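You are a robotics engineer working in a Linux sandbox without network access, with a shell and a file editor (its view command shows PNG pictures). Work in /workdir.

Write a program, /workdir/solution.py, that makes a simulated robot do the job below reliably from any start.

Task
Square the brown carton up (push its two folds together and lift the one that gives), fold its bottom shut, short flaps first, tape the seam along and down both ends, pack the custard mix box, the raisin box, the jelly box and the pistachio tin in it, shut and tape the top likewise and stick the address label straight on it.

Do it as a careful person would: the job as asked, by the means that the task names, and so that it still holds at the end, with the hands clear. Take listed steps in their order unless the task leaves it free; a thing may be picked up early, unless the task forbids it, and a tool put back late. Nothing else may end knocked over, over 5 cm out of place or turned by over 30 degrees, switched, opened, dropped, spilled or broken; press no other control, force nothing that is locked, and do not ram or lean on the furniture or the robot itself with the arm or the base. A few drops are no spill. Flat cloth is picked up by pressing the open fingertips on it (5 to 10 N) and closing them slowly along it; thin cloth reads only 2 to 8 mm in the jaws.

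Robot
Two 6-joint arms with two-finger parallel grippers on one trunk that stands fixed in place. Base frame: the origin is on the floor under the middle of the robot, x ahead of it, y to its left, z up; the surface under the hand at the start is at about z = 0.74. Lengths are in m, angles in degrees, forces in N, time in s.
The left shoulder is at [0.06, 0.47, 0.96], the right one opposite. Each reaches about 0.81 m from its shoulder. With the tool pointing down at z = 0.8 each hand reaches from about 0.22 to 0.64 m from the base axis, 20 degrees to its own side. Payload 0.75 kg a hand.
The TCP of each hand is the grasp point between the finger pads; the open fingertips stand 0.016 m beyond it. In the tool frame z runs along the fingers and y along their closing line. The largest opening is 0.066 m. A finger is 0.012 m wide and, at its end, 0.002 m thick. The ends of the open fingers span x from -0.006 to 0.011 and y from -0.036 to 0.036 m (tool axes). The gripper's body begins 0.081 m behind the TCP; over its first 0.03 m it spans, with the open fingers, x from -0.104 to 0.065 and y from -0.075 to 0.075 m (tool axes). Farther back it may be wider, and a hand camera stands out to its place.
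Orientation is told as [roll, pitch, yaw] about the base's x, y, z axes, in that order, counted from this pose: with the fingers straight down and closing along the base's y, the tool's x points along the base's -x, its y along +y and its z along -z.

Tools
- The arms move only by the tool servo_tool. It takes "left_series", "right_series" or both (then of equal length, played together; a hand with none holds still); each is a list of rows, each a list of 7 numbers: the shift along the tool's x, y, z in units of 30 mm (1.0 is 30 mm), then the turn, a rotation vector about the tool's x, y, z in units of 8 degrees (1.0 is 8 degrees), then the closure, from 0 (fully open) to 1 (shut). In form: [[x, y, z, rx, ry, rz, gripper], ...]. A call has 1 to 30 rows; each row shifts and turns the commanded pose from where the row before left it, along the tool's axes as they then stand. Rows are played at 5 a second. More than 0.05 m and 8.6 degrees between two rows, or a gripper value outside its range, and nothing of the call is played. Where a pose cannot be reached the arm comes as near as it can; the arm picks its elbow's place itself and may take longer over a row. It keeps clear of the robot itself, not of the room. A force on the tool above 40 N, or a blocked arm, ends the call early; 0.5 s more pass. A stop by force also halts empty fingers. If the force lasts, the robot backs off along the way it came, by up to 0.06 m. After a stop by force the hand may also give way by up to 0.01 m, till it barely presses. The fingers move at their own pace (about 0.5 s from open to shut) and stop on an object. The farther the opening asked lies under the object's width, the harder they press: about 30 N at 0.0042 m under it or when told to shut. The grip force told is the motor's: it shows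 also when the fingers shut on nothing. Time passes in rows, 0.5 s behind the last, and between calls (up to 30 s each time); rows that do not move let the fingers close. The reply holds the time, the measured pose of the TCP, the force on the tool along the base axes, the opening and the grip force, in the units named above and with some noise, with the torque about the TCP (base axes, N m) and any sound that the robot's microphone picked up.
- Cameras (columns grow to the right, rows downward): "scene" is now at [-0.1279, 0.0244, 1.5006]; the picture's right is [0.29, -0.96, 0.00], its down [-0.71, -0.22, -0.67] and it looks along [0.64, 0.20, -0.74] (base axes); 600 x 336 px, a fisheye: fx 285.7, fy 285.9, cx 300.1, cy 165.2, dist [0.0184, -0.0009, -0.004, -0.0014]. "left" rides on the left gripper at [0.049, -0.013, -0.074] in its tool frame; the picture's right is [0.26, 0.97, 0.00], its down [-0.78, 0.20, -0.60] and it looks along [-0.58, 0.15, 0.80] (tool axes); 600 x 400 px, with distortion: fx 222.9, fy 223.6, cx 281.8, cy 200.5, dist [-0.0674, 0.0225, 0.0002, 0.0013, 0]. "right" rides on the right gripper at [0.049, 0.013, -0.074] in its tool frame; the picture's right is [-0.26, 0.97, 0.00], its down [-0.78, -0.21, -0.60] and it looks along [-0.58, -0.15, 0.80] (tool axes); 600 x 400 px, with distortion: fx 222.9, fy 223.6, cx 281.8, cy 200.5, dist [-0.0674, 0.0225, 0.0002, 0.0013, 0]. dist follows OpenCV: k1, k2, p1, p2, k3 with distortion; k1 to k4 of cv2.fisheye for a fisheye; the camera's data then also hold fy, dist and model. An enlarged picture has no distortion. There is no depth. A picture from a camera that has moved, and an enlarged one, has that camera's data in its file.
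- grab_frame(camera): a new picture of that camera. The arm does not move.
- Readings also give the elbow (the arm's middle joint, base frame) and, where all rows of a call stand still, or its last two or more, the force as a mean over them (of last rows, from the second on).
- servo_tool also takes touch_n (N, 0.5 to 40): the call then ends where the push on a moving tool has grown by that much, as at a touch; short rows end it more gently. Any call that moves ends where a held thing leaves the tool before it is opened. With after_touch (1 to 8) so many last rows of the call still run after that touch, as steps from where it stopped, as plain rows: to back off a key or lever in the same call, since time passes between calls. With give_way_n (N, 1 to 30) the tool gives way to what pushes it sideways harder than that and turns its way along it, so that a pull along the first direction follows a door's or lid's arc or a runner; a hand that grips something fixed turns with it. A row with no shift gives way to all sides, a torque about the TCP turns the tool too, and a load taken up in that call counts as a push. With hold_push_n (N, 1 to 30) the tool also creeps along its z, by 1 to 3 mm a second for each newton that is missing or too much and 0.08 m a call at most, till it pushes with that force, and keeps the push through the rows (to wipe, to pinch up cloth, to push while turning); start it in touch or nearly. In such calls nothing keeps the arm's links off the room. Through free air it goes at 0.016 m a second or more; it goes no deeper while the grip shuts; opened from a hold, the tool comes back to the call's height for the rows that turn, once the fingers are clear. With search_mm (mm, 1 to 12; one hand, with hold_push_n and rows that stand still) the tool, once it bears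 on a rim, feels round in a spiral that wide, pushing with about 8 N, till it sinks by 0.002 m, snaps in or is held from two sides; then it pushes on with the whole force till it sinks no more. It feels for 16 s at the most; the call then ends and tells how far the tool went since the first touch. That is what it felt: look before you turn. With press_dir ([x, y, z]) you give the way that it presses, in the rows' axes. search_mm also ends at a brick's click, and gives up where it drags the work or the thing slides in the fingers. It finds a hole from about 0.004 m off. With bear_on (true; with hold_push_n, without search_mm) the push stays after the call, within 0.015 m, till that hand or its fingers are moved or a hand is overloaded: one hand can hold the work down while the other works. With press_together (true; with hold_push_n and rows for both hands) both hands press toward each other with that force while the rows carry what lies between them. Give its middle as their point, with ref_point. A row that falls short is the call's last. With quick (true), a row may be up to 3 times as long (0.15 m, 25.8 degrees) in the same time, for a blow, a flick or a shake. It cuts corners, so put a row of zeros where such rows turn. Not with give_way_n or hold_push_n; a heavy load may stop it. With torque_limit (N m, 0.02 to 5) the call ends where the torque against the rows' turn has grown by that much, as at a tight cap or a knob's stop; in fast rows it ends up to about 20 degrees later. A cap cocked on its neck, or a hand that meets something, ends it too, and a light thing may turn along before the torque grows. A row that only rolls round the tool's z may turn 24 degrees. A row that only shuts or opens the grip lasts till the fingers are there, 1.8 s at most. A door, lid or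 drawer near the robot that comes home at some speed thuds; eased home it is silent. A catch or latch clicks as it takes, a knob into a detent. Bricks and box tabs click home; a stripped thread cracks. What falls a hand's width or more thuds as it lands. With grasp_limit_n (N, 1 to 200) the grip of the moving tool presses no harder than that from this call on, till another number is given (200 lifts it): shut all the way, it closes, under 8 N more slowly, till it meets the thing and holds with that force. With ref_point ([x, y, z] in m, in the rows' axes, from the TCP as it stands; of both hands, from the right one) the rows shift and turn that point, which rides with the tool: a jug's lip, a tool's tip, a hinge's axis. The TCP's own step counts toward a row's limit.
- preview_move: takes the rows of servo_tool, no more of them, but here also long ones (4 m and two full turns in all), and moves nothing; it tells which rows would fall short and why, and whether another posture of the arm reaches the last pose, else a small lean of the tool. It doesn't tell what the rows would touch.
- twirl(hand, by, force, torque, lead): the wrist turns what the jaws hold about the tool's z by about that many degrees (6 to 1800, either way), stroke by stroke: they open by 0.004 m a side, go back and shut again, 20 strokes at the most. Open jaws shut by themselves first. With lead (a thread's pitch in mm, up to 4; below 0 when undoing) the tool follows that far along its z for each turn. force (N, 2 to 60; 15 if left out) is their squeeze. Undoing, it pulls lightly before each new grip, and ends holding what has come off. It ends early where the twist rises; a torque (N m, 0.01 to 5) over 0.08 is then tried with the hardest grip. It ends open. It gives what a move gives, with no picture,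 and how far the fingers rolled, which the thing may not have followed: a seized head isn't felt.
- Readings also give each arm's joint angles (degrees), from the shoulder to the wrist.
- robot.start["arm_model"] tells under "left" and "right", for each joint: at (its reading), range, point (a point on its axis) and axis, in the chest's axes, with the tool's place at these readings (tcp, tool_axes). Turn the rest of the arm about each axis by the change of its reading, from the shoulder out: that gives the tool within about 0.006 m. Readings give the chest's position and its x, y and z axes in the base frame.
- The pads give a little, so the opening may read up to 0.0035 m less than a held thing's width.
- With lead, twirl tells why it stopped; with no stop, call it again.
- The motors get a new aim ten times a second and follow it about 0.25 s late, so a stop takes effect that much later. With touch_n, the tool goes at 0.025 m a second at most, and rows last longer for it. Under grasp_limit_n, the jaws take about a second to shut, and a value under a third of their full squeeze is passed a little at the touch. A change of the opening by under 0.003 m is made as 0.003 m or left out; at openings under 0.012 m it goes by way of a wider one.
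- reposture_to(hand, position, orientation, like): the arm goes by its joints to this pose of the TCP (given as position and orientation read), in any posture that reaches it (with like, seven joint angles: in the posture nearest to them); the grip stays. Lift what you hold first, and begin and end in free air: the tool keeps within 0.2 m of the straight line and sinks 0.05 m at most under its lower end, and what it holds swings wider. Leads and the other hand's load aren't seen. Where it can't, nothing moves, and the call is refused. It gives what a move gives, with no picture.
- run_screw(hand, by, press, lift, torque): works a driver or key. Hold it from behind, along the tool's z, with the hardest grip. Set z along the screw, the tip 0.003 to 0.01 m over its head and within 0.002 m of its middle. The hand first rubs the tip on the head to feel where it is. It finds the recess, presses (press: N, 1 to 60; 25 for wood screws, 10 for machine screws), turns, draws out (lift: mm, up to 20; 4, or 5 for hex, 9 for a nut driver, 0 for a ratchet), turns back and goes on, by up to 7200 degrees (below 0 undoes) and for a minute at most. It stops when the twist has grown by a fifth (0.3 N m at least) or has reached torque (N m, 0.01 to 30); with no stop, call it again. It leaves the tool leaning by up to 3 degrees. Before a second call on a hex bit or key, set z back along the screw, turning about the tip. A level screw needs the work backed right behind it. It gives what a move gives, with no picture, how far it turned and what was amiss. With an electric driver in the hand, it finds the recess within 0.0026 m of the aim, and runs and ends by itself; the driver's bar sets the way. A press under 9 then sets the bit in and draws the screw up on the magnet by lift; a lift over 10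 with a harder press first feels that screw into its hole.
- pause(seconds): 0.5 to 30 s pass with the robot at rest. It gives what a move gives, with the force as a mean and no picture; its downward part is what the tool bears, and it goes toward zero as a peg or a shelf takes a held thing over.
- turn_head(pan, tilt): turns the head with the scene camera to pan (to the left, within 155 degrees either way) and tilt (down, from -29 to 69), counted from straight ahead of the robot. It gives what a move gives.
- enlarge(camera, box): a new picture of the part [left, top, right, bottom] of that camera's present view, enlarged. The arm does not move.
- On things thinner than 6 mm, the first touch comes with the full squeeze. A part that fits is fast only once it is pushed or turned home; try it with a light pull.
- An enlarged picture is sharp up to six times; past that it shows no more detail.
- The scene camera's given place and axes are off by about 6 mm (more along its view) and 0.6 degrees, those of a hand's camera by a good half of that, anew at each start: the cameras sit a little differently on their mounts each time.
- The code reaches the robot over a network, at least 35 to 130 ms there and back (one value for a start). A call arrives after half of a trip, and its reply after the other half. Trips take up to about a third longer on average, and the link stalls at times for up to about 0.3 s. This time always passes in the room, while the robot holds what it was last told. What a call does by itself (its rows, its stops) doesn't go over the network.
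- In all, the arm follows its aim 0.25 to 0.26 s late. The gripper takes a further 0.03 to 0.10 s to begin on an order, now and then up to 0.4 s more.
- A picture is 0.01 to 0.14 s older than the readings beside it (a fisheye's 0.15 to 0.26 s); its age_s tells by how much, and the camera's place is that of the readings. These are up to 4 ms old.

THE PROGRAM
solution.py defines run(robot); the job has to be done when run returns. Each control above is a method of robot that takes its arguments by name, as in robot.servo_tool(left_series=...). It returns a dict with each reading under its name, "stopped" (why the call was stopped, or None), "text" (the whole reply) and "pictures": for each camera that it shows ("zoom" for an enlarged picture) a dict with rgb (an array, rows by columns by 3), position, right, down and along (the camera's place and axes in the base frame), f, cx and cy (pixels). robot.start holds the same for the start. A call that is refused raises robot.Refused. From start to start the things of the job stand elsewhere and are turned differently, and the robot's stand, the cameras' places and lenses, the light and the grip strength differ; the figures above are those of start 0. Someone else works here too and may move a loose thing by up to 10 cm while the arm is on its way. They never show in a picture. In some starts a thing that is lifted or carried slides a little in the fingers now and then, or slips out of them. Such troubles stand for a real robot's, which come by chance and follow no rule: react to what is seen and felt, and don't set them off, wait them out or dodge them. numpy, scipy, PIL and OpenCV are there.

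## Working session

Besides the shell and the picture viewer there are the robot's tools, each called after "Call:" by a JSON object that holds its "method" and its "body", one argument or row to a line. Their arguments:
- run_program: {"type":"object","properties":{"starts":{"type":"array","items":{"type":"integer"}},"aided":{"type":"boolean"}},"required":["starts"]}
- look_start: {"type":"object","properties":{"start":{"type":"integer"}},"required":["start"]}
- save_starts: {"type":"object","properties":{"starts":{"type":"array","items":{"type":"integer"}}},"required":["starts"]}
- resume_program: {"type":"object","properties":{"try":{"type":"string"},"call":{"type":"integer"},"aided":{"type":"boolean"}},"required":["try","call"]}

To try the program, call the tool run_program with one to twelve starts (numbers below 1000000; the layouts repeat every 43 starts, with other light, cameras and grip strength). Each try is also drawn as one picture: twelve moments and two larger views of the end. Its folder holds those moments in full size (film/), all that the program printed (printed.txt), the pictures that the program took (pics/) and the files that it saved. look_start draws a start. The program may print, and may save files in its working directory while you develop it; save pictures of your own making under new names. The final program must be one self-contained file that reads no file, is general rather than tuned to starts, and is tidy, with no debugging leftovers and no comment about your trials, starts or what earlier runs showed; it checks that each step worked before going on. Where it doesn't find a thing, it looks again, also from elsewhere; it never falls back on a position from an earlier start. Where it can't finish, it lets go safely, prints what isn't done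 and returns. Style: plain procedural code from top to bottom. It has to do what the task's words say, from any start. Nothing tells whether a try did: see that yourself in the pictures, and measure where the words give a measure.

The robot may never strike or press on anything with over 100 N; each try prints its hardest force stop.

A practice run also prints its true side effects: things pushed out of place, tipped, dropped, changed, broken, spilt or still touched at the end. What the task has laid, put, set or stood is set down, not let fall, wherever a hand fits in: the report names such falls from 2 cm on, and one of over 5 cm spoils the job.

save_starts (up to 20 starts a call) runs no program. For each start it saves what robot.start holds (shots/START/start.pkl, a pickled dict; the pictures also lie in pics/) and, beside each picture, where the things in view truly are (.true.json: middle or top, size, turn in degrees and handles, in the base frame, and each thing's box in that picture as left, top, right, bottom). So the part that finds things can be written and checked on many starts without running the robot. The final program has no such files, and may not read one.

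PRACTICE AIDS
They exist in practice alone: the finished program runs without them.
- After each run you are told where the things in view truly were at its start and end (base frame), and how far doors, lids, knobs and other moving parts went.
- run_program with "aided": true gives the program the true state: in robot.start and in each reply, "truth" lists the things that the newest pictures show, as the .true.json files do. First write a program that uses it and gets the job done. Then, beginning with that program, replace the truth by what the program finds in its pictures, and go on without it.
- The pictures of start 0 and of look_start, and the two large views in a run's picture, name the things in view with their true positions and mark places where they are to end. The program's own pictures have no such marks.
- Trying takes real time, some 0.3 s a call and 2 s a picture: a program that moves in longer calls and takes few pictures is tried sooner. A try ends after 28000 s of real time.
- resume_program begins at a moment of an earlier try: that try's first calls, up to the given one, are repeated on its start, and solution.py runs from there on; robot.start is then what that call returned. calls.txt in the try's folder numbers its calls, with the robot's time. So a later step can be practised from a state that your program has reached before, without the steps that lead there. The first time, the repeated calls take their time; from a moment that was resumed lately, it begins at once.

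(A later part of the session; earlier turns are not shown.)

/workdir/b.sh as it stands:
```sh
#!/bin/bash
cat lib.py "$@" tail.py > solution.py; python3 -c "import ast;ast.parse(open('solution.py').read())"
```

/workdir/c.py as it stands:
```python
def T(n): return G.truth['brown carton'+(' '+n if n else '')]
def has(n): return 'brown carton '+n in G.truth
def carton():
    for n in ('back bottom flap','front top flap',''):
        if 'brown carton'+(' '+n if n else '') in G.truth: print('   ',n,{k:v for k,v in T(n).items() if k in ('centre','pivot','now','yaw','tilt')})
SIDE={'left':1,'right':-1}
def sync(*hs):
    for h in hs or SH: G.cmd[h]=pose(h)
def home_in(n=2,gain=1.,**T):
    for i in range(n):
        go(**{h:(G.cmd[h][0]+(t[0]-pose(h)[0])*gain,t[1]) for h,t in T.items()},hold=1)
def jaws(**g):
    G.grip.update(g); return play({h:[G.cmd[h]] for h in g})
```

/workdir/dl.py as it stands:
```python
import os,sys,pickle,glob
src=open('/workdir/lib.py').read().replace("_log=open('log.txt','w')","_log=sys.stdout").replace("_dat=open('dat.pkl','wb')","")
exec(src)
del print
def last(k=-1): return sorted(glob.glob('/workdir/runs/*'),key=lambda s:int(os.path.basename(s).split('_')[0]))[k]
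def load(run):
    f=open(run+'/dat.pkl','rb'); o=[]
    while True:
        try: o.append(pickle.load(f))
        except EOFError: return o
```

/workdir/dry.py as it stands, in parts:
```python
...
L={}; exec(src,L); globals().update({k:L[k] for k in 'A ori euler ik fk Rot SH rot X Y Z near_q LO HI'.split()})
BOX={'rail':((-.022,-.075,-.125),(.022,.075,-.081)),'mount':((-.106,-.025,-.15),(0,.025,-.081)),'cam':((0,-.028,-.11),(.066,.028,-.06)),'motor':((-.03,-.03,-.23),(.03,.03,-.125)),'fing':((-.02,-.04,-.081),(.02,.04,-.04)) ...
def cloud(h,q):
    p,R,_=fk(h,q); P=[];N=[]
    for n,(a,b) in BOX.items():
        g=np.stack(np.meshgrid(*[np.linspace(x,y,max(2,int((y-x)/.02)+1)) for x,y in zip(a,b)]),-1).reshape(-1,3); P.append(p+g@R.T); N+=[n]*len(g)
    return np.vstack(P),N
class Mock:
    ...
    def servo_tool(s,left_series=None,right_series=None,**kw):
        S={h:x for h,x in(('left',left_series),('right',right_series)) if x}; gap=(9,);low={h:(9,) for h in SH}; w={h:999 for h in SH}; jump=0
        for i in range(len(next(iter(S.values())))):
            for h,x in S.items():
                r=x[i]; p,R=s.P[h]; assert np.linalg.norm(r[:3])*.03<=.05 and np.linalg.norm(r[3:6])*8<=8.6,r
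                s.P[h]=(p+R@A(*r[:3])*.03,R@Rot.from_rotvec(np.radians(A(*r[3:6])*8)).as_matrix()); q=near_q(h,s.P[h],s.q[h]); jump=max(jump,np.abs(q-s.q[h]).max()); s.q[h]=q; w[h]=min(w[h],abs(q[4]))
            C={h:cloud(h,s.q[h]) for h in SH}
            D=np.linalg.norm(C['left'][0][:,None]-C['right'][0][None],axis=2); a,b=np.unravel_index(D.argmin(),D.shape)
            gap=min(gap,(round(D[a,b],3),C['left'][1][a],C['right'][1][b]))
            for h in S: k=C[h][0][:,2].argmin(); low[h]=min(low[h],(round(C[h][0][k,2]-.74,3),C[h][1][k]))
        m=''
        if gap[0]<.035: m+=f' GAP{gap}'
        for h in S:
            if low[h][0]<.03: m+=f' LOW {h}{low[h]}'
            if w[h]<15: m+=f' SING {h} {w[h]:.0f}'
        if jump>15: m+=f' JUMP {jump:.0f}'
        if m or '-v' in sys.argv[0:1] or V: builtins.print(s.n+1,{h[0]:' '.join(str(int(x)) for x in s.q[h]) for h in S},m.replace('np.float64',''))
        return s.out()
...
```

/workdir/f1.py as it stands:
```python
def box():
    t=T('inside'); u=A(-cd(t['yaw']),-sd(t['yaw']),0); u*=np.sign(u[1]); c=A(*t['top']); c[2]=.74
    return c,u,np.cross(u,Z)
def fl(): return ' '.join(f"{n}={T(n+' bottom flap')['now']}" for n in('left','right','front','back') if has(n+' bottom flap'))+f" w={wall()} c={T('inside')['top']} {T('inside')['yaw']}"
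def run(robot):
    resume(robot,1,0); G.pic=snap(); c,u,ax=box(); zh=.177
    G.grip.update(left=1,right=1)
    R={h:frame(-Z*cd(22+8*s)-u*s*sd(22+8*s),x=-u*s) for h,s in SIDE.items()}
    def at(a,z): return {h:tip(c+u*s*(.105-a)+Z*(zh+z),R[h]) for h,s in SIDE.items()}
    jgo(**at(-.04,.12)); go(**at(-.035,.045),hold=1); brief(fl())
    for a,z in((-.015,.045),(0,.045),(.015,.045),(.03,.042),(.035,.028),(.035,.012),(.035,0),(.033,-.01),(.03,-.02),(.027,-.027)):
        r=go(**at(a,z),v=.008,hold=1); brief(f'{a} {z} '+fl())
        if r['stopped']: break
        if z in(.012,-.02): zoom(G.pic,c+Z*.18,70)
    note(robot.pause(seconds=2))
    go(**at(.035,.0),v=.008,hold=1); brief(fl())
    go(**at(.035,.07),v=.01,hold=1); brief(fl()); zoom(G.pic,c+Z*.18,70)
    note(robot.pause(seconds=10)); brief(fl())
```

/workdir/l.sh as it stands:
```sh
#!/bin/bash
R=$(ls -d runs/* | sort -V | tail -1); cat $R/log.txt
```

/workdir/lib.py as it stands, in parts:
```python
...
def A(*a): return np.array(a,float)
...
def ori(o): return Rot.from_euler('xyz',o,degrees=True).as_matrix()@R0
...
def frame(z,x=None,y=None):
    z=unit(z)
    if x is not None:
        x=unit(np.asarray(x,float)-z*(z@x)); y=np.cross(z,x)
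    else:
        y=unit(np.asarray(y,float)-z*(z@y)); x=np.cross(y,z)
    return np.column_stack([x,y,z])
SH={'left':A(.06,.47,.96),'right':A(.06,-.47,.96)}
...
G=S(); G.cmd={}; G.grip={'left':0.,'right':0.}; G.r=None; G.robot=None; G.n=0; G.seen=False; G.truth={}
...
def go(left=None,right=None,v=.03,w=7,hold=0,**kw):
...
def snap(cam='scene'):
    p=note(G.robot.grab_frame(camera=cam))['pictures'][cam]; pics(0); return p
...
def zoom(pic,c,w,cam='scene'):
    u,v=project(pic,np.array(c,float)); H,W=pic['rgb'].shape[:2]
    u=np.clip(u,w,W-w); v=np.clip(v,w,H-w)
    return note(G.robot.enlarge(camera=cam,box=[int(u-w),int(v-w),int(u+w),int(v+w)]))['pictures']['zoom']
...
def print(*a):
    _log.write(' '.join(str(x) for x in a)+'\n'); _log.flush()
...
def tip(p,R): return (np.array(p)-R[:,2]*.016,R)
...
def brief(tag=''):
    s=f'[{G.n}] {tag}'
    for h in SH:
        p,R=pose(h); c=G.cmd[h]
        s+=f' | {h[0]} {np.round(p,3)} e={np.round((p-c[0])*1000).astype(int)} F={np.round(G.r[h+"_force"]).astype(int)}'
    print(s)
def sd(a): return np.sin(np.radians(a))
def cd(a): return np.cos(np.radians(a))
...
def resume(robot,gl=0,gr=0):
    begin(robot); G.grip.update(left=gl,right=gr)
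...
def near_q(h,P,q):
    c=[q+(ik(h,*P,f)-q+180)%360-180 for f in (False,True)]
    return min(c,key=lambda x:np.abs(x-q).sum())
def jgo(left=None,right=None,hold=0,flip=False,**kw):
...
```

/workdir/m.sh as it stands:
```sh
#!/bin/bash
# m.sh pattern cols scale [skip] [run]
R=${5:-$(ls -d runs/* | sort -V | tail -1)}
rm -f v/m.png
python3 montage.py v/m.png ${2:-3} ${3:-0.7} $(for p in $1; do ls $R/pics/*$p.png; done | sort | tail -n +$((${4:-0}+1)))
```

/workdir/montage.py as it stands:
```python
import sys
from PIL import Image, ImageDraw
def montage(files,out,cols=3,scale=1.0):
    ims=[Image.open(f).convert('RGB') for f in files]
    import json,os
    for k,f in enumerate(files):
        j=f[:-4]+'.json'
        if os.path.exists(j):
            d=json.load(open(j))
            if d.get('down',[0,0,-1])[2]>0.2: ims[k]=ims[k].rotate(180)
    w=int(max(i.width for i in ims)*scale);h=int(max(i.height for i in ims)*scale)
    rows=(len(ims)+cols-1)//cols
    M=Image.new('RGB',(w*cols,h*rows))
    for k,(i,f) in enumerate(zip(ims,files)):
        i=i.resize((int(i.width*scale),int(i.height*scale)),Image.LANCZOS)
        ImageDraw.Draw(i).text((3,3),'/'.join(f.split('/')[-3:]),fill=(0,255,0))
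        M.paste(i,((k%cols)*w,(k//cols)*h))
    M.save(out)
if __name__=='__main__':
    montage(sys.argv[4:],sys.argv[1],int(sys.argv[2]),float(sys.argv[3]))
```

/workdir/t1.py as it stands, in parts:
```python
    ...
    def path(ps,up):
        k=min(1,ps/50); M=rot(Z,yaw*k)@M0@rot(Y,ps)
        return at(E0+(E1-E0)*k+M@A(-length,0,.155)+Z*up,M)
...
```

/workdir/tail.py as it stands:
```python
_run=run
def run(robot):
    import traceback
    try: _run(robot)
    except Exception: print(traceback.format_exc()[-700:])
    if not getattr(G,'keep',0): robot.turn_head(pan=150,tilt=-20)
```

View /workdir/v/m.png

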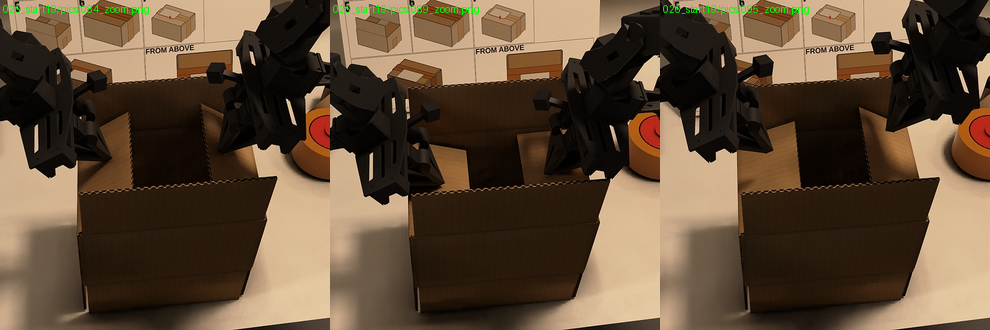

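```bash
cd /workdir && tail -2 runs/026*/calls.txt; sed -n 1,4p f1.py >> c.py; cat > f2.py <<'E'
def run(robot):
    resume(robot,1,1); G.pic=snap(); c,u,ax=box(); zh=.181
    R={h:frame(-Z*cd(40)-u*s*sd(40),x=-u*s) for h,s in SIDE.items()}
    def at(b,z,o=0): return {h:tip(c-ax*s*(.075-b)+Z*(zh+z)+u*s*o,R[h]) for h,s in SIDE.items()}
    jgo(**at(0,.115,.07)); go(**at(-.04,.11)); go(**at(-.04,.055),hold=1); home_in(1,**at(-.03,.055)); brief(fl())
    for a,z in((-.01,.055),(.005,.055),(.02,.055),(.035,.05),(.05,.04),(.055,.02),(.055,.005),(.055,-.01)):
        r=go(**at(a,z),v=.008,hold=1); brief(f'{a} {z} '+fl())
        if r['stopped']: break
        if a==.02 or z==-.01: zoom(G.pic,c+Z*.18,70)
    go(**at(.05,.09),v=.01,hold=1); brief(fl())
    go(**at(.05,.12,.12)); zoom(G.pic,c+Z*.18,70)
E
./b.sh c.py f2.py; V=1 python3 dry.py 026 99
```

```text
77 122.6 s pause
78 125.5 s turn_head
2 {'l': '60 16 78 25 51 138', 'r': '20 3 96 39 67 100'} 
3 {'l': '69 26 64 18 52 150', 'r': '26 16 79 37 66 108'} 
4 {'l': '69 27 73 21 43 146', 'r': '26 18 87 40 59 101'} 
5 {'l': '67 28 71 21 44 145', 'r': '27 17 89 41 58 101'} 
6 {'l': '65 30 68 23 46 143', 'r': '28 14 94 41 56 101'} 
7 {'l': '64 31 66 23 47 141', 'r': '30 11 97 41 54 101'} 
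8 {'l': '62 33 63 24 49 140', 'r': '31 9 100 42 53 102'} 
10 {'l': '61 35 61 25 50 139', 'r': '32 7 104 42 51 101'}  GAP((0.024), 'cam', 'cam')
11 {'l': '60 37 59 26 50 137', 'r': '33 6 108 44 48 100'}  GAP((0.005), 'cam', 'cam')
12 {'l': '59 38 60 27 48 135', 'r': '34 7 111 46 45 97'}  GAP((0.01), 'cam', 'cam')
13 {'l': '59 39 62 28 46 133', 'r': '34 8 112 48 43 94'}  GAP((0.012), 'cam', 'cam')
14 {'l': '59 40 63 29 44 132', 'r': '34 10 113 50 41 91'}  GAP((0.012), 'cam', 'cam')
16 {'l': '60 37 50 23 59 141', 'r': '33 3 102 39 55 108'}  GAP((0.007), 'cam', 'cam')
17 {'l': '51 14 81 30 55 128', 'r': '15 -8 109 40 70 96'} 
dry ok
```

```bash
cd /workdir && python3 - <<'E'
s=open('dry.py').read()
s=s.replace("'cam':((0,-.028,-.11),(.066,.028,-.06))","'cam':((0,-.012,-.1),(.066,.012,-.07))")
s=s.replace("P.append(p+g@R.T)","g=g+(A(0,-.013 if h=='left' else .013,0) if n=='cam' else 0); P.append(p+g@R.T)").replace("gap[0]<.035","gap[0]<.025")
open('dry.py','w').write(s)
E
sed -i 's/def at(b,z,o=0)/def at(b,z,o=.008)/' f2.py; ./b.sh c.py f2.py; python3 dry.py 026 99
```

```text
dry ok
```

Call:
{"method": "resume_program", "body": {
  "try": "026_start19",
  "call": 77,
  "aided": true
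}}

```text
start 19: the program ran to its end; ended at 144 s after 17 calls; force stops 1, the hardest at 40 N; side effects: none; picture: runs/027_start19/film.png
truly, at the start (base frame, m): brown carton middle [0.397, -0.025, 0.742], turned -90.0 degrees; custard mix box middle [0.288, 0.195, 0.771], turned -87.0 degrees; brown carton inside top [0.35, -0.025, 0.818], turned -90.0 degrees; raisin box middle [0.398, 0.19, 0.765], turned -87.0 degrees; jelly box middle [0.398, 0.31, 0.764], turned -3.0 degrees; pistachio tin middle [0.288, 0.32, 0.771], turned -90.0 degrees; address label middle [0.572, 0.2, 0.815], turned -90.0 degrees; brown carton left bottom flap middle [0.31, 0.005, 0.748], turned to 0.0 degrees (shut 90.0, open 0.0); brown carton front bottom flap middle [0.306, -0.025, 0.742], turned to 0.0 degrees (shut 90.0, open 0.0); brown carton left wall middle [0.397, 0.005, 0.748], turned to 2.0 degrees (shut 90.0, open 0.0); brown carton back bottom flap middle [0.306, -0.175, 0.751], turned to 0.0 degrees (shut 90.0, open 0.0); brown carton back wall middle [0.397, -0.175, 0.751], turned to 178.0 degrees (shut 90.0, open 0.0); brown carton left top flap middle [0.485, 0.005, 0.748], turned to 0.0 degrees (shut 90.0, open 0.0); brown carton front top flap middle [0.489, -0.025, 0.742], turned to 0.0 degrees (shut 90.0, open 0.0); brown carton back top flap middle [0.489, -0.175, 0.751], turned to 0.0 degrees (shut 90.0, open 0.0); goods board middle [0.348, 0.25, 0.745], turned -90.0 degrees
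truly, at the end (base frame, m): brown carton middle [0.217, -0.112, 0.869], turned -98.0 degrees; custard mix box middle [0.288, 0.195, 0.771], turned -87.0 degrees; brown carton inside top [0.293, -0.123, 0.916], turned -98.0 degrees; raisin box middle [0.398, 0.19, 0.765], turned -87.0 degrees; jelly box middle [0.398, 0.31, 0.764], turned -3.0 degrees; pistachio tin middle [0.288, 0.32, 0.771], turned -90.0 degrees; brown carton left bottom flap middle [0.302, -0.054, 0.932], turned to 68.4 degrees (shut 90.0, open 0.0); brown carton back bottom flap middle [0.367, -0.136, 0.96], turned to 1.4 degrees (shut 90.0, open 0.0); brown carton right bottom flap middle [0.282, -0.198, 0.938], turned to 59.3 degrees (shut 90.0, open 0.0); brown carton left wall middle [0.308, -0.019, 0.869], turned to 88.9 degrees (shut 90.0, open 0.0); brown carton front bottom flap middle [0.217, -0.112, 0.96], turned to 0.9 degrees (shut 90.0, open 0.0); brown carton right wall middle [0.277, -0.23, 0.869], turned to 88.9 degrees (shut 90.0, open 0.0); brown carton back wall middle [0.368, -0.137, 0.869], turned to 91.1 degrees (shut 90.0, open 0.0); brown carton left top flap middle [0.308, -0.019, 0.782], turned to 0.0 degrees (shut 90.0, open 0.0); brown carton right top flap middle [0.277, -0.23, 0.782], turned to -0.0 degrees (shut 90.0, open 0.0); brown carton back top flap middle [0.368, -0.136, 0.778], turned to 0.9 degrees (shut 90.0, open 0.0)
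truly, parts that move: brown carton left bottom flap turns from 90 (shut) to 0 (open) degrees: 0 at the start, 0 to 122 on the way, 68.4 at the end; brown carton front bottom flap turns from 90 (shut) to 0 (open) degrees: 0 at the start, -3.2 to 4.8 on the way, 0.9 at the end; brown carton left wall turns from 90 (shut) to 0 (open) degrees: 2 at the start, 2 to 90.8 on the way, 88.9 at the end; brown carton back bottom flap turns from 90 (shut) to 0 (open) degrees: 0 at the start, -4.3 to 6.2 on the way, 1.4 at the end; brown carton back wall turns from 90 (shut) to 0 (open) degrees: 178 at the start, 89.2 to 178 on the way, 91.1 at the end; brown carton left top flap turns from 90 (shut) to 0 (open) degrees: 0 at the start, 0 to 0 on the way, 0 at the end; brown carton front top flap turns from 90 (shut) to 0 (open) degrees: 0 at the start, -3.2 to 3.2 on the way, -0.2 at the end; brown carton back top flap turns from 90 (shut) to 0 (open) degrees: 0 at the start, 0 to 5 on the way, 0.9 at the end
```

```bash
cd /workdir && ./l.sh | cut -c1-230; ./m.sh "_zoom" 3 0.55 4
```

```text
[5] left=68.7 right=59.5 front=-1.5 back=-1.4 w=87.4 c=[0.344, -0.127, 0.916] -92.0 | l [ 0.24  -0.105  0.987] e=[ 0  0 18] F=[0 0 2] | r [ 0.45  -0.148  0.982] e=[1 1 5] F=[3 1 0]
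[6] -0.01 0.055 left=68.7 right=59.5 front=0.7 back=1.0 w=87.5 c=[0.339, -0.128, 0.916] -94.0 | l [ 0.255 -0.106  1.001] e=[-5  0 13] F=[-3  6 -2] | r [ 0.432 -0.148  0.988] e=[4 1 0] F=[ 6  2 -1]
[7] 0.005 0.055 left=68.6 right=59.5 front=4.8 back=5.5 w=90.1 c=[0.338, -0.134, 0.916] -98.0 | l [ 0.262 -0.108  1.002] e=[-13  -2  14] F=[-5  8  0] | r [ 0.422 -0.151  0.99 ] e=[ 9 -3  1] F=[9 2 1]
[8] 0.02 0.055 left=68.6 right=59.5 front=4.4 back=6.0 w=90.4 c=[0.335, -0.142, 0.916] -100.0 | l [ 0.259 -0.114  1.002] e=[-30  -7  14] F=[-10  10   0] | r [ 0.416 -0.16   0.991] e=[ 18 -13   3] F=[12 -2  1]
[10] 0.035 0.05 left=68.6 right=59.6 front=4.5 back=6.1 w=90.4 c=[0.332, -0.15, 0.916] -101.0 | l [ 0.257 -0.121  1.002] e=[-48 -13  19] F=[-16  15   4] | r [ 0.413 -0.168  0.992] e=[ 30 -21   9] F=[17 -3  5]
[11] 0.05 0.04 left=68.7 right=59.7 front=4.6 back=6.2 w=90.4 c=[0.328, -0.156, 0.916] -99.0 | l [ 0.252 -0.129  1.003] e=[-67 -21  30] F=[-21  19  10] | r [ 0.411 -0.172  0.994] e=[ 42 -26  20] F=[23 -4 13]
[12] 0.055 0.02 left=68.7 right=59.8 front=4.6 back=6.2 w=90.4 c=[0.331, -0.158, 0.916] -97.0 | l [ 0.255 -0.133  1.002] e=[-70 -25  49] F=[-18  20  20] | r [ 0.416 -0.173  0.994] e=[ 52 -27  41] F=[22 -8 29]
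STOP 13 stopped in row 2 (right hand): the force on the tool passed its limit at 40 N (the readings are from after the stop); the commanded pose is now the measured one
[13] 0.055 0.005 left=68.7 right=59.6 front=4.4 back=2.6 w=90.3 c=[0.328, -0.159, 0.916] -96.0 | l [ 0.25  -0.135  1.002] e=[0 0 0] F=[-2  2  0] | r [ 0.419 -0.173  0.995] e=[0 0 0] F=[3 1 3]
[14] left=68.5 right=59.4 front=0.9 back=2.1 w=90.8 c=[0.308, -0.141, 0.922] -108.0 | l [ 0.29  -0.117  1.026] e=[-30  -9   2] F=[-4  6 -1] | r [ 0.38  -0.158  1.015] e=[ 12 -12  -8] F=[3 3 0]Traceback (most recent call last):
  File "/workdir/montage.py", line 20, in <module>
    montage(sys.argv[4:],sys.argv[1],int(sys.argv[2]),float(sys.argv[3]))
    ~~~~~~~^^^^^^^^^^^^^^^^^^^^^^^^^^^^^^^^^^^^^^^^^^^^^^^^^^^^^^^^^^^^^^
  File "/workdir/montage.py", line 11, in montage
    w=int(max(i.width for i in ims)*scale);h=int(max(i.height for i in ims)*scale)
          ~~~^^^^^^^^^^^^^^^^^^^^^^
ValueError: max() iterable argument is empty
```

View /workdir/v/m.png

```text
The path /workdir/v/m.png does not exist. Please provide a valid path.
```

```bash
cd /workdir && python3 - <<'E'
from dl import *
D={h:[] for h in SH}
for run in sorted(glob.glob('runs/0[012]*')):
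    if not os.path.exists(run+'/dat.pkl'): continue
    try: L=load(run)
    except Exception: continue
    prev=None
    for d in L:
        if len(d)!=3: continue
        n,c,r=d
        if prev is not None and not r.get('stopped'):
            for h in SH:
                q=np.delete(r[h+'_joint angles'],2); q0=np.delete(prev[h+'_joint angles'],2)
                if np.abs(q-q0).max()<1 or np.linalg.norm(r[h+'_force'])>6 or 'cmd' in r: continue
                P=(A(*r[h+'_position']),ori(r[h+'_orientation']))
                try: qc=near_q(h,c[h],q); qm=near_q(h,P,q)
                except Exception: continue
                if np.linalg.norm(P[0]-c[h][0])>.025 or abs(q[4])<25: continue
                D[h].append(np.r_[q-q0,qm-qc,qm-q])
        prev=r
for h in SH:
    a=np.array(D[h]); print(h,len(a),'model-read',a[:,12:].mean(0).round(2),a[:,12:].std(0).round(2))
    for j in range(6):
        o=''
        for lo,hi in((-999,-8),(-8,-2),(-2,-.3),(.3,2),(2,8),(8,999)):
            m=(a[:,j]>lo)&(a[:,j]<hi)
            o+=f' | {np.median(a[m,6+j]):5.2f}±{a[m,6+j].std():.2f}' if m.sum()>2 else ' |     -     '
        print(' j',j,o)
E
```

```text
left 205 model-read [ 0.01 -0.09  0.11 -0.   -0.06  0.05] [0.03 0.04 0.05 0.07 0.06 0.08]
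 j 0  |     -      |  0.21±0.21 |  0.09±0.23 | -0.10±0.17 |  0.01±0.10 |     -     
 j 1  |     -      |  1.03±0.84 |  1.24±0.92 | -0.51±0.23 | -0.36±0.27 | -0.51±0.18
 j 2  | -0.18±0.50 |  0.17±1.09 |  0.17±0.31 | -0.50±0.43 | -0.65±0.46 | -0.59±0.37
 j 3  | -0.23±0.43 | -0.05±0.67 | -0.24±0.35 | -0.43±0.42 | -0.57±0.33 | -0.65±0.38
 j 4  |  0.58±0.34 |  0.49±0.38 |  0.52±0.41 |  0.01±0.40 |  0.22±0.46 |  0.63±0.70
 j 5  |  0.84±0.42 |  0.62±0.56 |  0.29±0.36 |  0.22±0.43 |  0.06±0.52 |  0.50±0.91
right 315 model-read [ 0.   -0.08  0.1   0.03 -0.05  0.01] [0.04 0.04 0.05 0.08 0.06 0.08]
 j 0  |  0.23±0.23 |  0.22±0.36 |  0.37±0.31 | -0.11±1.27 | -0.06±0.49 |  0.06±0.31
 j 1  |  0.35±1.13 |  0.67±0.62 |  0.81±0.46 | -0.24±1.04 | -0.58±0.42 | -0.32±0.47
 j 2  |  0.57±0.48 |  0.44±0.37 |  0.21±0.30 | -0.20±0.34 | -0.17±0.34 | -0.47±0.67
 j 3  |  0.86±0.80 |  0.26±0.80 |  0.90±0.62 |  0.39±0.59 |  0.66±3.69 |  0.50±0.65
 j 4  |  0.38±0.39 |  0.65±0.34 |  0.07±0.42 |  0.28±0.38 | -0.07±0.41 |  0.29±0.52
 j 5  | -0.05±7.82 | -0.19±0.59 | -0.68±0.50 | -0.19±0.53 | -0.30±0.55 | -0.50±0.70
```

```bash
cd /workdir && ls && cat lib.py
```

```text
b.sh
c.py
dl.py
dry.py
e1.py
e2.py
e3.py
f1.py
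f2.py
fitk.py
g1.py
g2.py
l.sh
lib.py
m.sh
montage.py
pics
runs
shots
solution.py
sq.py
start0
t1.py
tail.py
v
import numpy as np, cv2, pickle
from scipy.spatial.transform import Rotation as Rot
np.set_printoptions(precision=4, suppress=True, linewidth=200)
R0=np.diag([-1.,1,-1])
X,Y,Z=np.eye(3)
def A(*a): return np.array(a,float)
def unit(v): v=np.asarray(v,float); return v/np.linalg.norm(v)
def rot(axis,deg): return Rot.from_rotvec(unit(axis)*np.radians(deg)).as_matrix()
def ori(o): return Rot.from_euler('xyz',o,degrees=True).as_matrix()@R0
def euler(R): return Rot.from_matrix(R@R0).as_euler('xyz',degrees=True)
def frame(z,x=None,y=None):
    z=unit(z)
    if x is not None:
        x=unit(np.asarray(x,float)-z*(z@x)); y=np.cross(z,x)
    else:
        y=unit(np.asarray(y,float)-z*(z@y)); x=np.cross(y,z)
    return np.column_stack([x,y,z])
SH={'left':A(.06,.47,.96),'right':A(.06,-.47,.96)}
SG={'left':-1,'right':1}
def ik(h,p,R,flip=False):
    w=p-.1997*R[:,2]-SH[h]
    q1=np.arctan2(w[1],w[0]); r=np.hypot(w[0],w[1]); d=np.hypot(r,w[2])
    a,b=.3059,.3
    if d>a+b: return None
    t=np.arctan2(r,w[2])-np.arccos(np.clip((a*a+d*d-b*b)/(2*a*d),-1,1))
    e=A(a*np.sin(t),a*np.cos(t)); f=A(r,w[2])-e
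    pit=np.arctan2(-f[1],f[0])
    q2=np.degrees(t)-11.31; q4=np.degrees(pit)+90-q2
    F=rot(Z,np.degrees(q1))@rot(Y,np.degrees(pit))
    M=F.T@R@rot(Y,-90)@rot(X,180)@np.eye(3)
    M=F.T@R@(rot(Y,90).T@R0).T
    q5,q6,q7=Rot.from_matrix(M).as_euler('XYX',degrees=True)
    if flip: q5,q6,q7=(q5%360)-180,-q6,(q7%360)-180
    s=SG[h]
    return A(s*np.degrees(q1),q2,q4,s*q5,q6,s*q7)
class S: pass
G=S(); G.cmd={}; G.grip={'left':0.,'right':0.}; G.r=None; G.robot=None; G.n=0; G.seen=False; G.truth={}
def pose(h): return np.array(G.r[h+'_position']),ori(G.r[h+'_orientation'])
def note(r):
    G.n+=1
    if 'left_position' in r: G.r=r
    if 'truth' in r: G.truth.update({t['name']:t for t in r['truth']})
    return r
def begin(robot):
    G.robot=robot; note(robot.start); G.n=0
    for h in SH: G.cmd[h]=pose(h)
def interp(a,b,n):
    rv=Rot.from_matrix(a[1].T@b[1]).as_rotvec()
    return [(a[0]+(b[0]-a[0])*i/n,a[1]@Rot.from_rotvec(rv*i/n).as_matrix()) for i in range(1,n+1)]
def nsteps(a,b,v,w):
    return max(1,int(np.ceil(max(np.linalg.norm(b[0]-a[0])/v,np.degrees(Rot.from_matrix(a[1].T@b[1]).magnitude())/w)-1e-6)))
def rows(h,path,g):
    p,R=G.cmd[h]; out=[]
    for k,(p1,R1) in enumerate(path):
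        out.append([float(x) for x in list(R.T@(p1-p)/.03)+list(np.degrees(Rot.from_matrix(R.T@R1).as_rotvec())/8)+[g[k] if np.ndim(g) else g]])
        p,R=p1,R1
    return out
def play(paths,**kw):
    n=len(next(iter(paths.values())))
    for h,P in paths.items(): check(h,P)
    for i in range(0,n,30):
        a={h+'_series':rows(h,P[i:i+30],G.grip[h]) for h,P in paths.items()}
        r=note(G.robot.servo_tool(**a,**kw))
        for h,P in paths.items(): G.cmd[h]=P[i:i+30][-1]
        pics(0)
        short=[(k,v) for k,v in r.items() if 'out of reach' in k]
        if short: print('SHORT',G.n,short); raise RuntimeError('short')
        if r['stopped']:
            print('STOP',G.n,r['stopped'][:60] if G.seen else r['stopped']); G.seen=True
            for h in paths: G.cmd[h]=pose(h)
            break
    return r
def go(left=None,right=None,v=.03,w=7,hold=0,**kw):
    T={h:t for h,t in (('left',left),('right',right)) if t is not None}
    T={h:(t if isinstance(t,list) else [t]) for h,t in T.items()}
    P={h:[] for h in T}; cur={h:G.cmd[h] for h in T}
    for k in range(max(len(t) for t in T.values())):
        tg={h:t[min(k,len(t)-1)] for h,t in T.items()}
        tg={h:(np.array(t[0],float),t[1]) for h,t in tg.items()}
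        n=max(nsteps(cur[h],tg[h],v,w) for h in T)
        for h in T: P[h]+=interp(cur[h],tg[h],n); cur[h]=tg[h]
    for h in T: P[h]+=[cur[h]]*hold
    return play(P,**kw)
def grip(h,g,**kw):
    G.grip[h]=g
    return play({h:[G.cmd[h]]},**kw)
def show(tag=''):
    s=f'[{G.n}] t={G.r["time_s"]} {tag}'
    for h in SH:
        p,R=pose(h); c=G.cmd[h]
        s+=f'\n   {h[0]} p={p} e={np.round((p-c[0])*1000,1)} er={np.round(np.degrees(Rot.from_matrix(R@c[1].T).as_rotvec()),1)} F={G.r[h+"_force"]} gap={G.r[h+"_finger_gap"]} ff={G.r[h+"_finger_force"]} q={[round(x) for x in np.delete(G.r[h+"_joint angles"],2)]}'
    print(s)
def snap(cam='scene'):
    p=note(G.robot.grab_frame(camera=cam))['pictures'][cam]; pics(0); return p
def project(pic,P):
    d=np.atleast_2d(P)-pic['position']
    x,y,z=d@pic['right'],d@pic['down'],d@pic['along']
    m=pic.get('model'); k=pic.get('dist')
    if m=='fisheye':
        r=np.hypot(x,y)+1e-12;th=np.arctan2(r,z)
        td=th*(1+k[0]*th**2+k[1]*th**4+k[2]*th**6+k[3]*th**8); a,b=td*x/r,td*y/r
    else:
        a,b=x/z,y/z
        if m=='radial':
            r2=a*a+b*b; s=1+k[0]*r2+k[1]*r2**2+k[4]*r2**3
            a,b=a*s+2*k[2]*a*b+k[3]*(r2+2*a*a),b*s+k[2]*(r2+2*b*b)+2*k[3]*a*b
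    o=np.column_stack([pic['cx']+pic['f']*a,pic['cy']+pic.get('fy',pic['f'])*b])
    return o if np.ndim(P)>1 else o[0]
def ray(pic,uv):
    u=np.atleast_2d(np.array(uv,float))
    m=pic.get('model'); K=A([pic['f'],0,pic['cx']],[0,pic.get('fy',pic['f']),pic['cy']],[0,0,1])
    if m=='fisheye': n=cv2.fisheye.undistortPoints(u[:,None],K,np.array(pic['dist'],float))[:,0]
    elif m=='radial': n=cv2.undistortPoints(u[:,None],K,np.array(pic['dist'],float))[:,0]
    else: n=(u-[pic['cx'],pic['cy']])/pic['f']
    d=n[:,:1]*pic['right']+n[:,1:]*pic['down']+np.array(pic['along'])
    d/=np.linalg.norm(d,axis=1)[:,None]
    return d if np.ndim(uv)>1 else d[0]
def on_z(pic,uv,z):
    d=ray(pic,uv); return pic['position']+d*((z-pic['position'][2])/d[...,2])[...,None]
def zoom(pic,c,w,cam='scene'):
    u,v=project(pic,np.array(c,float)); H,W=pic['rgb'].shape[:2]
    u=np.clip(u,w,W-w); v=np.clip(v,w,H-w)
    return note(G.robot.enlarge(camera=cam,box=[int(u-w),int(v-w),int(u+w),int(v+w)]))['pictures']['zoom']
def head(pan,tilt): return note(G.robot.turn_head(pan=pan,tilt=tilt))
CAMP={'left':A(.049,-.013,-.074),'right':A(.049,.013,-.074)}
def tr(*names):
    for n,t in G.truth.items():
        if not names or any(x in n for x in names):
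            print('   T',n,{k:v for k,v in t.items() if k in('centre','top','yaw','tilt','now','pivot','axis','handles')})
_log=open('log.txt','w')
def print(*a):
    _log.write(' '.join(str(x) for x in a)+'\n'); _log.flush()
def ang():
    print('   A',' '.join(f"{n.replace('brown carton ','').replace(' flap','').replace('bottom','B').replace('top','T').replace(' wall','W').replace(' ','')}={t['now']}" for n,t in G.truth.items() if 'now' in t), [ (t.get('top'),t['yaw']) for n,t in G.truth.items() if 'inside' in n])
def settle(h,n=2,target=None):
    t=target or G.cmd[h]
    for i in range(n):
        p,R=pose(h); c=G.cmd[h]
        go(**{h:(c[0]+t[0]-p,t[1]@R.T@c[1])},hold=1)
def tip(p,R): return (np.array(p)-R[:,2]*.016,R)
def rel(h,d): c=G.cmd[h]; return (c[0]+d,c[1])
def brief(tag=''):
    s=f'[{G.n}] {tag}'
    for h in SH:
        p,R=pose(h); c=G.cmd[h]
        s+=f' | {h[0]} {np.round(p,3)} e={np.round((p-c[0])*1000).astype(int)} F={np.round(G.r[h+"_force"]).astype(int)}'
    print(s)
def sd(a): return np.sin(np.radians(a))
def cd(a): return np.cos(np.radians(a))
def wall():
    for n,t in G.truth.items():
        if 'wall' in n: return t['now'] if 'back' not in n else 180-t['now']

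_dat=open('dat.pkl','wb')
def fk(h,q):
    s=SG[h]; q=np.array(q,float)*[s,1,1,s,1,s]
    R1=rot(Z,q[0]); R2=R1@rot(Y,q[1]+11.31); e=SH[h]+R2@Z*.3059
    R3=R1@rot(Y,q[1]+q[2]-90); w=e+R3@X*.3
    R4=R3@rot(X,q[3]); R5=R4@rot(Y,q[4]); R6=R5@rot(X,q[5]); p=w+R6@X*.1997
    ax=[Z*s,R1@Y,R1@Y,R3@X*s,R4@Y,R5@X*s]; pt=[SH[h],SH[h],e,w,w,w]
    J=np.array([np.r_[np.cross(a,p-o),a] for a,o in zip(ax,pt)]).T
    return p,R6@rot(Y,90).T@R0,J
def joints(h): return np.delete(G.r[h+'_joint angles'],2)
KQ=A(68,240,220,55,70,10)
def load_ff(h,P,F,at=.016):
    """command that holds pose P while the tip pushes with F"""
    fl=G.r[h+'_joint angles'][5]<0
    q=ik(h,*P,fl); p,R,J=fk(h,q)
    tau=J.T@np.r_[F,np.cross(R[:,2]*at,F)]
    p1,R1,_=fk(h,q+np.degrees(tau/KQ))
    return p1,R1

LO=A(-175,-104,2,-175,-105,-175); HI=A(175,70,178,175,126,175)
def check(h,P):
    q=joints(h)
    for k,(p,R) in enumerate(P):
        c=[ik(h,p,R,f) for f in (False,True)]
        if c[0] is None: print('UNREACHABLE',h,k,p); raise RuntimeError('unreachable')
        c=[q+(x-q+180)%360-180 for x in c]
        q=min(c,key=lambda x:np.abs(x-q).sum())
        if (q<LO).any() or (q>HI).any(): print('LIMIT',h,k,p,np.round(q)); raise RuntimeError('limit')
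def gun():
    t=G.truth['red tape gun']; print('   G',{k:v for k,v in t.items() if k not in('name','box','size')})
def alltruth():
    for n,t in G.truth.items(): print('   T',{k:v for k,v in t.items() if k!='box'})
def resume(robot,gl=0,gr=0):
    begin(robot); G.grip.update(left=gl,right=gr)
def say(r):
    std=('right joints','left joints','time_s','left_','right_','chest','head','pictures','text','truth','stopped')
    o={k:v for k,v in r.items() if not k.startswith(std)}
    if o: print('   R',o)
def gunpose():
    t=G.truth['red tape gun']; c=A(*t['centre']); d=unit(c-A(*t['handles'][0]))
    best=None
    for a in np.arange(0,360,.5):
        n=rot(d,a)@unit(np.cross(d,X+Y*.1)); gx=rot(n,-10.3)@d
        e=abs(np.degrees(np.arccos(n[2]))-t['tilt'])+(0 if n@pose('right')[1]@G.gz>0 else 999)
        if best is None or e<best[0]: best=(e,np.column_stack([gx,np.cross(n,gx),n]))
    return c,best[1]
def near_q(h,P,q):
    c=[q+(ik(h,*P,f)-q+180)%360-180 for f in (False,True)]
    return min(c,key=lambda x:np.abs(x-q).sum())
def jgo(left=None,right=None,hold=0,flip=False,**kw):
    T={h:(t if isinstance(t,list) else [t]) for h,t in (('left',left),('right',right)) if t is not None}
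    P={h:[] for h in T}; cur={h:near_q(h,G.cmd[h],joints(h)) for h in T}
    for k in range(max(len(t) for t in T.values())):
        tg={h:ik(h,*t[min(k,len(t)-1)],flip) for h,t in T.items()}
        for h in T:
            if tg[h] is None: print('UNREACHABLE',h,k); raise RuntimeError('unreachable')
        for n in range(1,200):
            S={h:[fk(h,cur[h]+(tg[h]-cur[h])*i/n)[:2] for i in range(n+1)] for h in T}
            if all(nsteps(a,b,.035,7.5)==1 for s in S.values() for a,b in zip(s,s[1:])) and all(np.abs(tg[h]-cur[h]).max()/n<10 for h in T): break
        for h in T: P[h]+=S[h][1:]; cur[h]=tg[h]
    for h in T: P[h]+=[P[h][-1]]*hold
    return play(P,**kw)
def pics(p):
    pickle.dump((G.n,dict(G.cmd),{**{k:v for k,v in G.r.items() if k!='pictures'},'truth':list(G.truth.values())}),_dat); _dat.flush()
```

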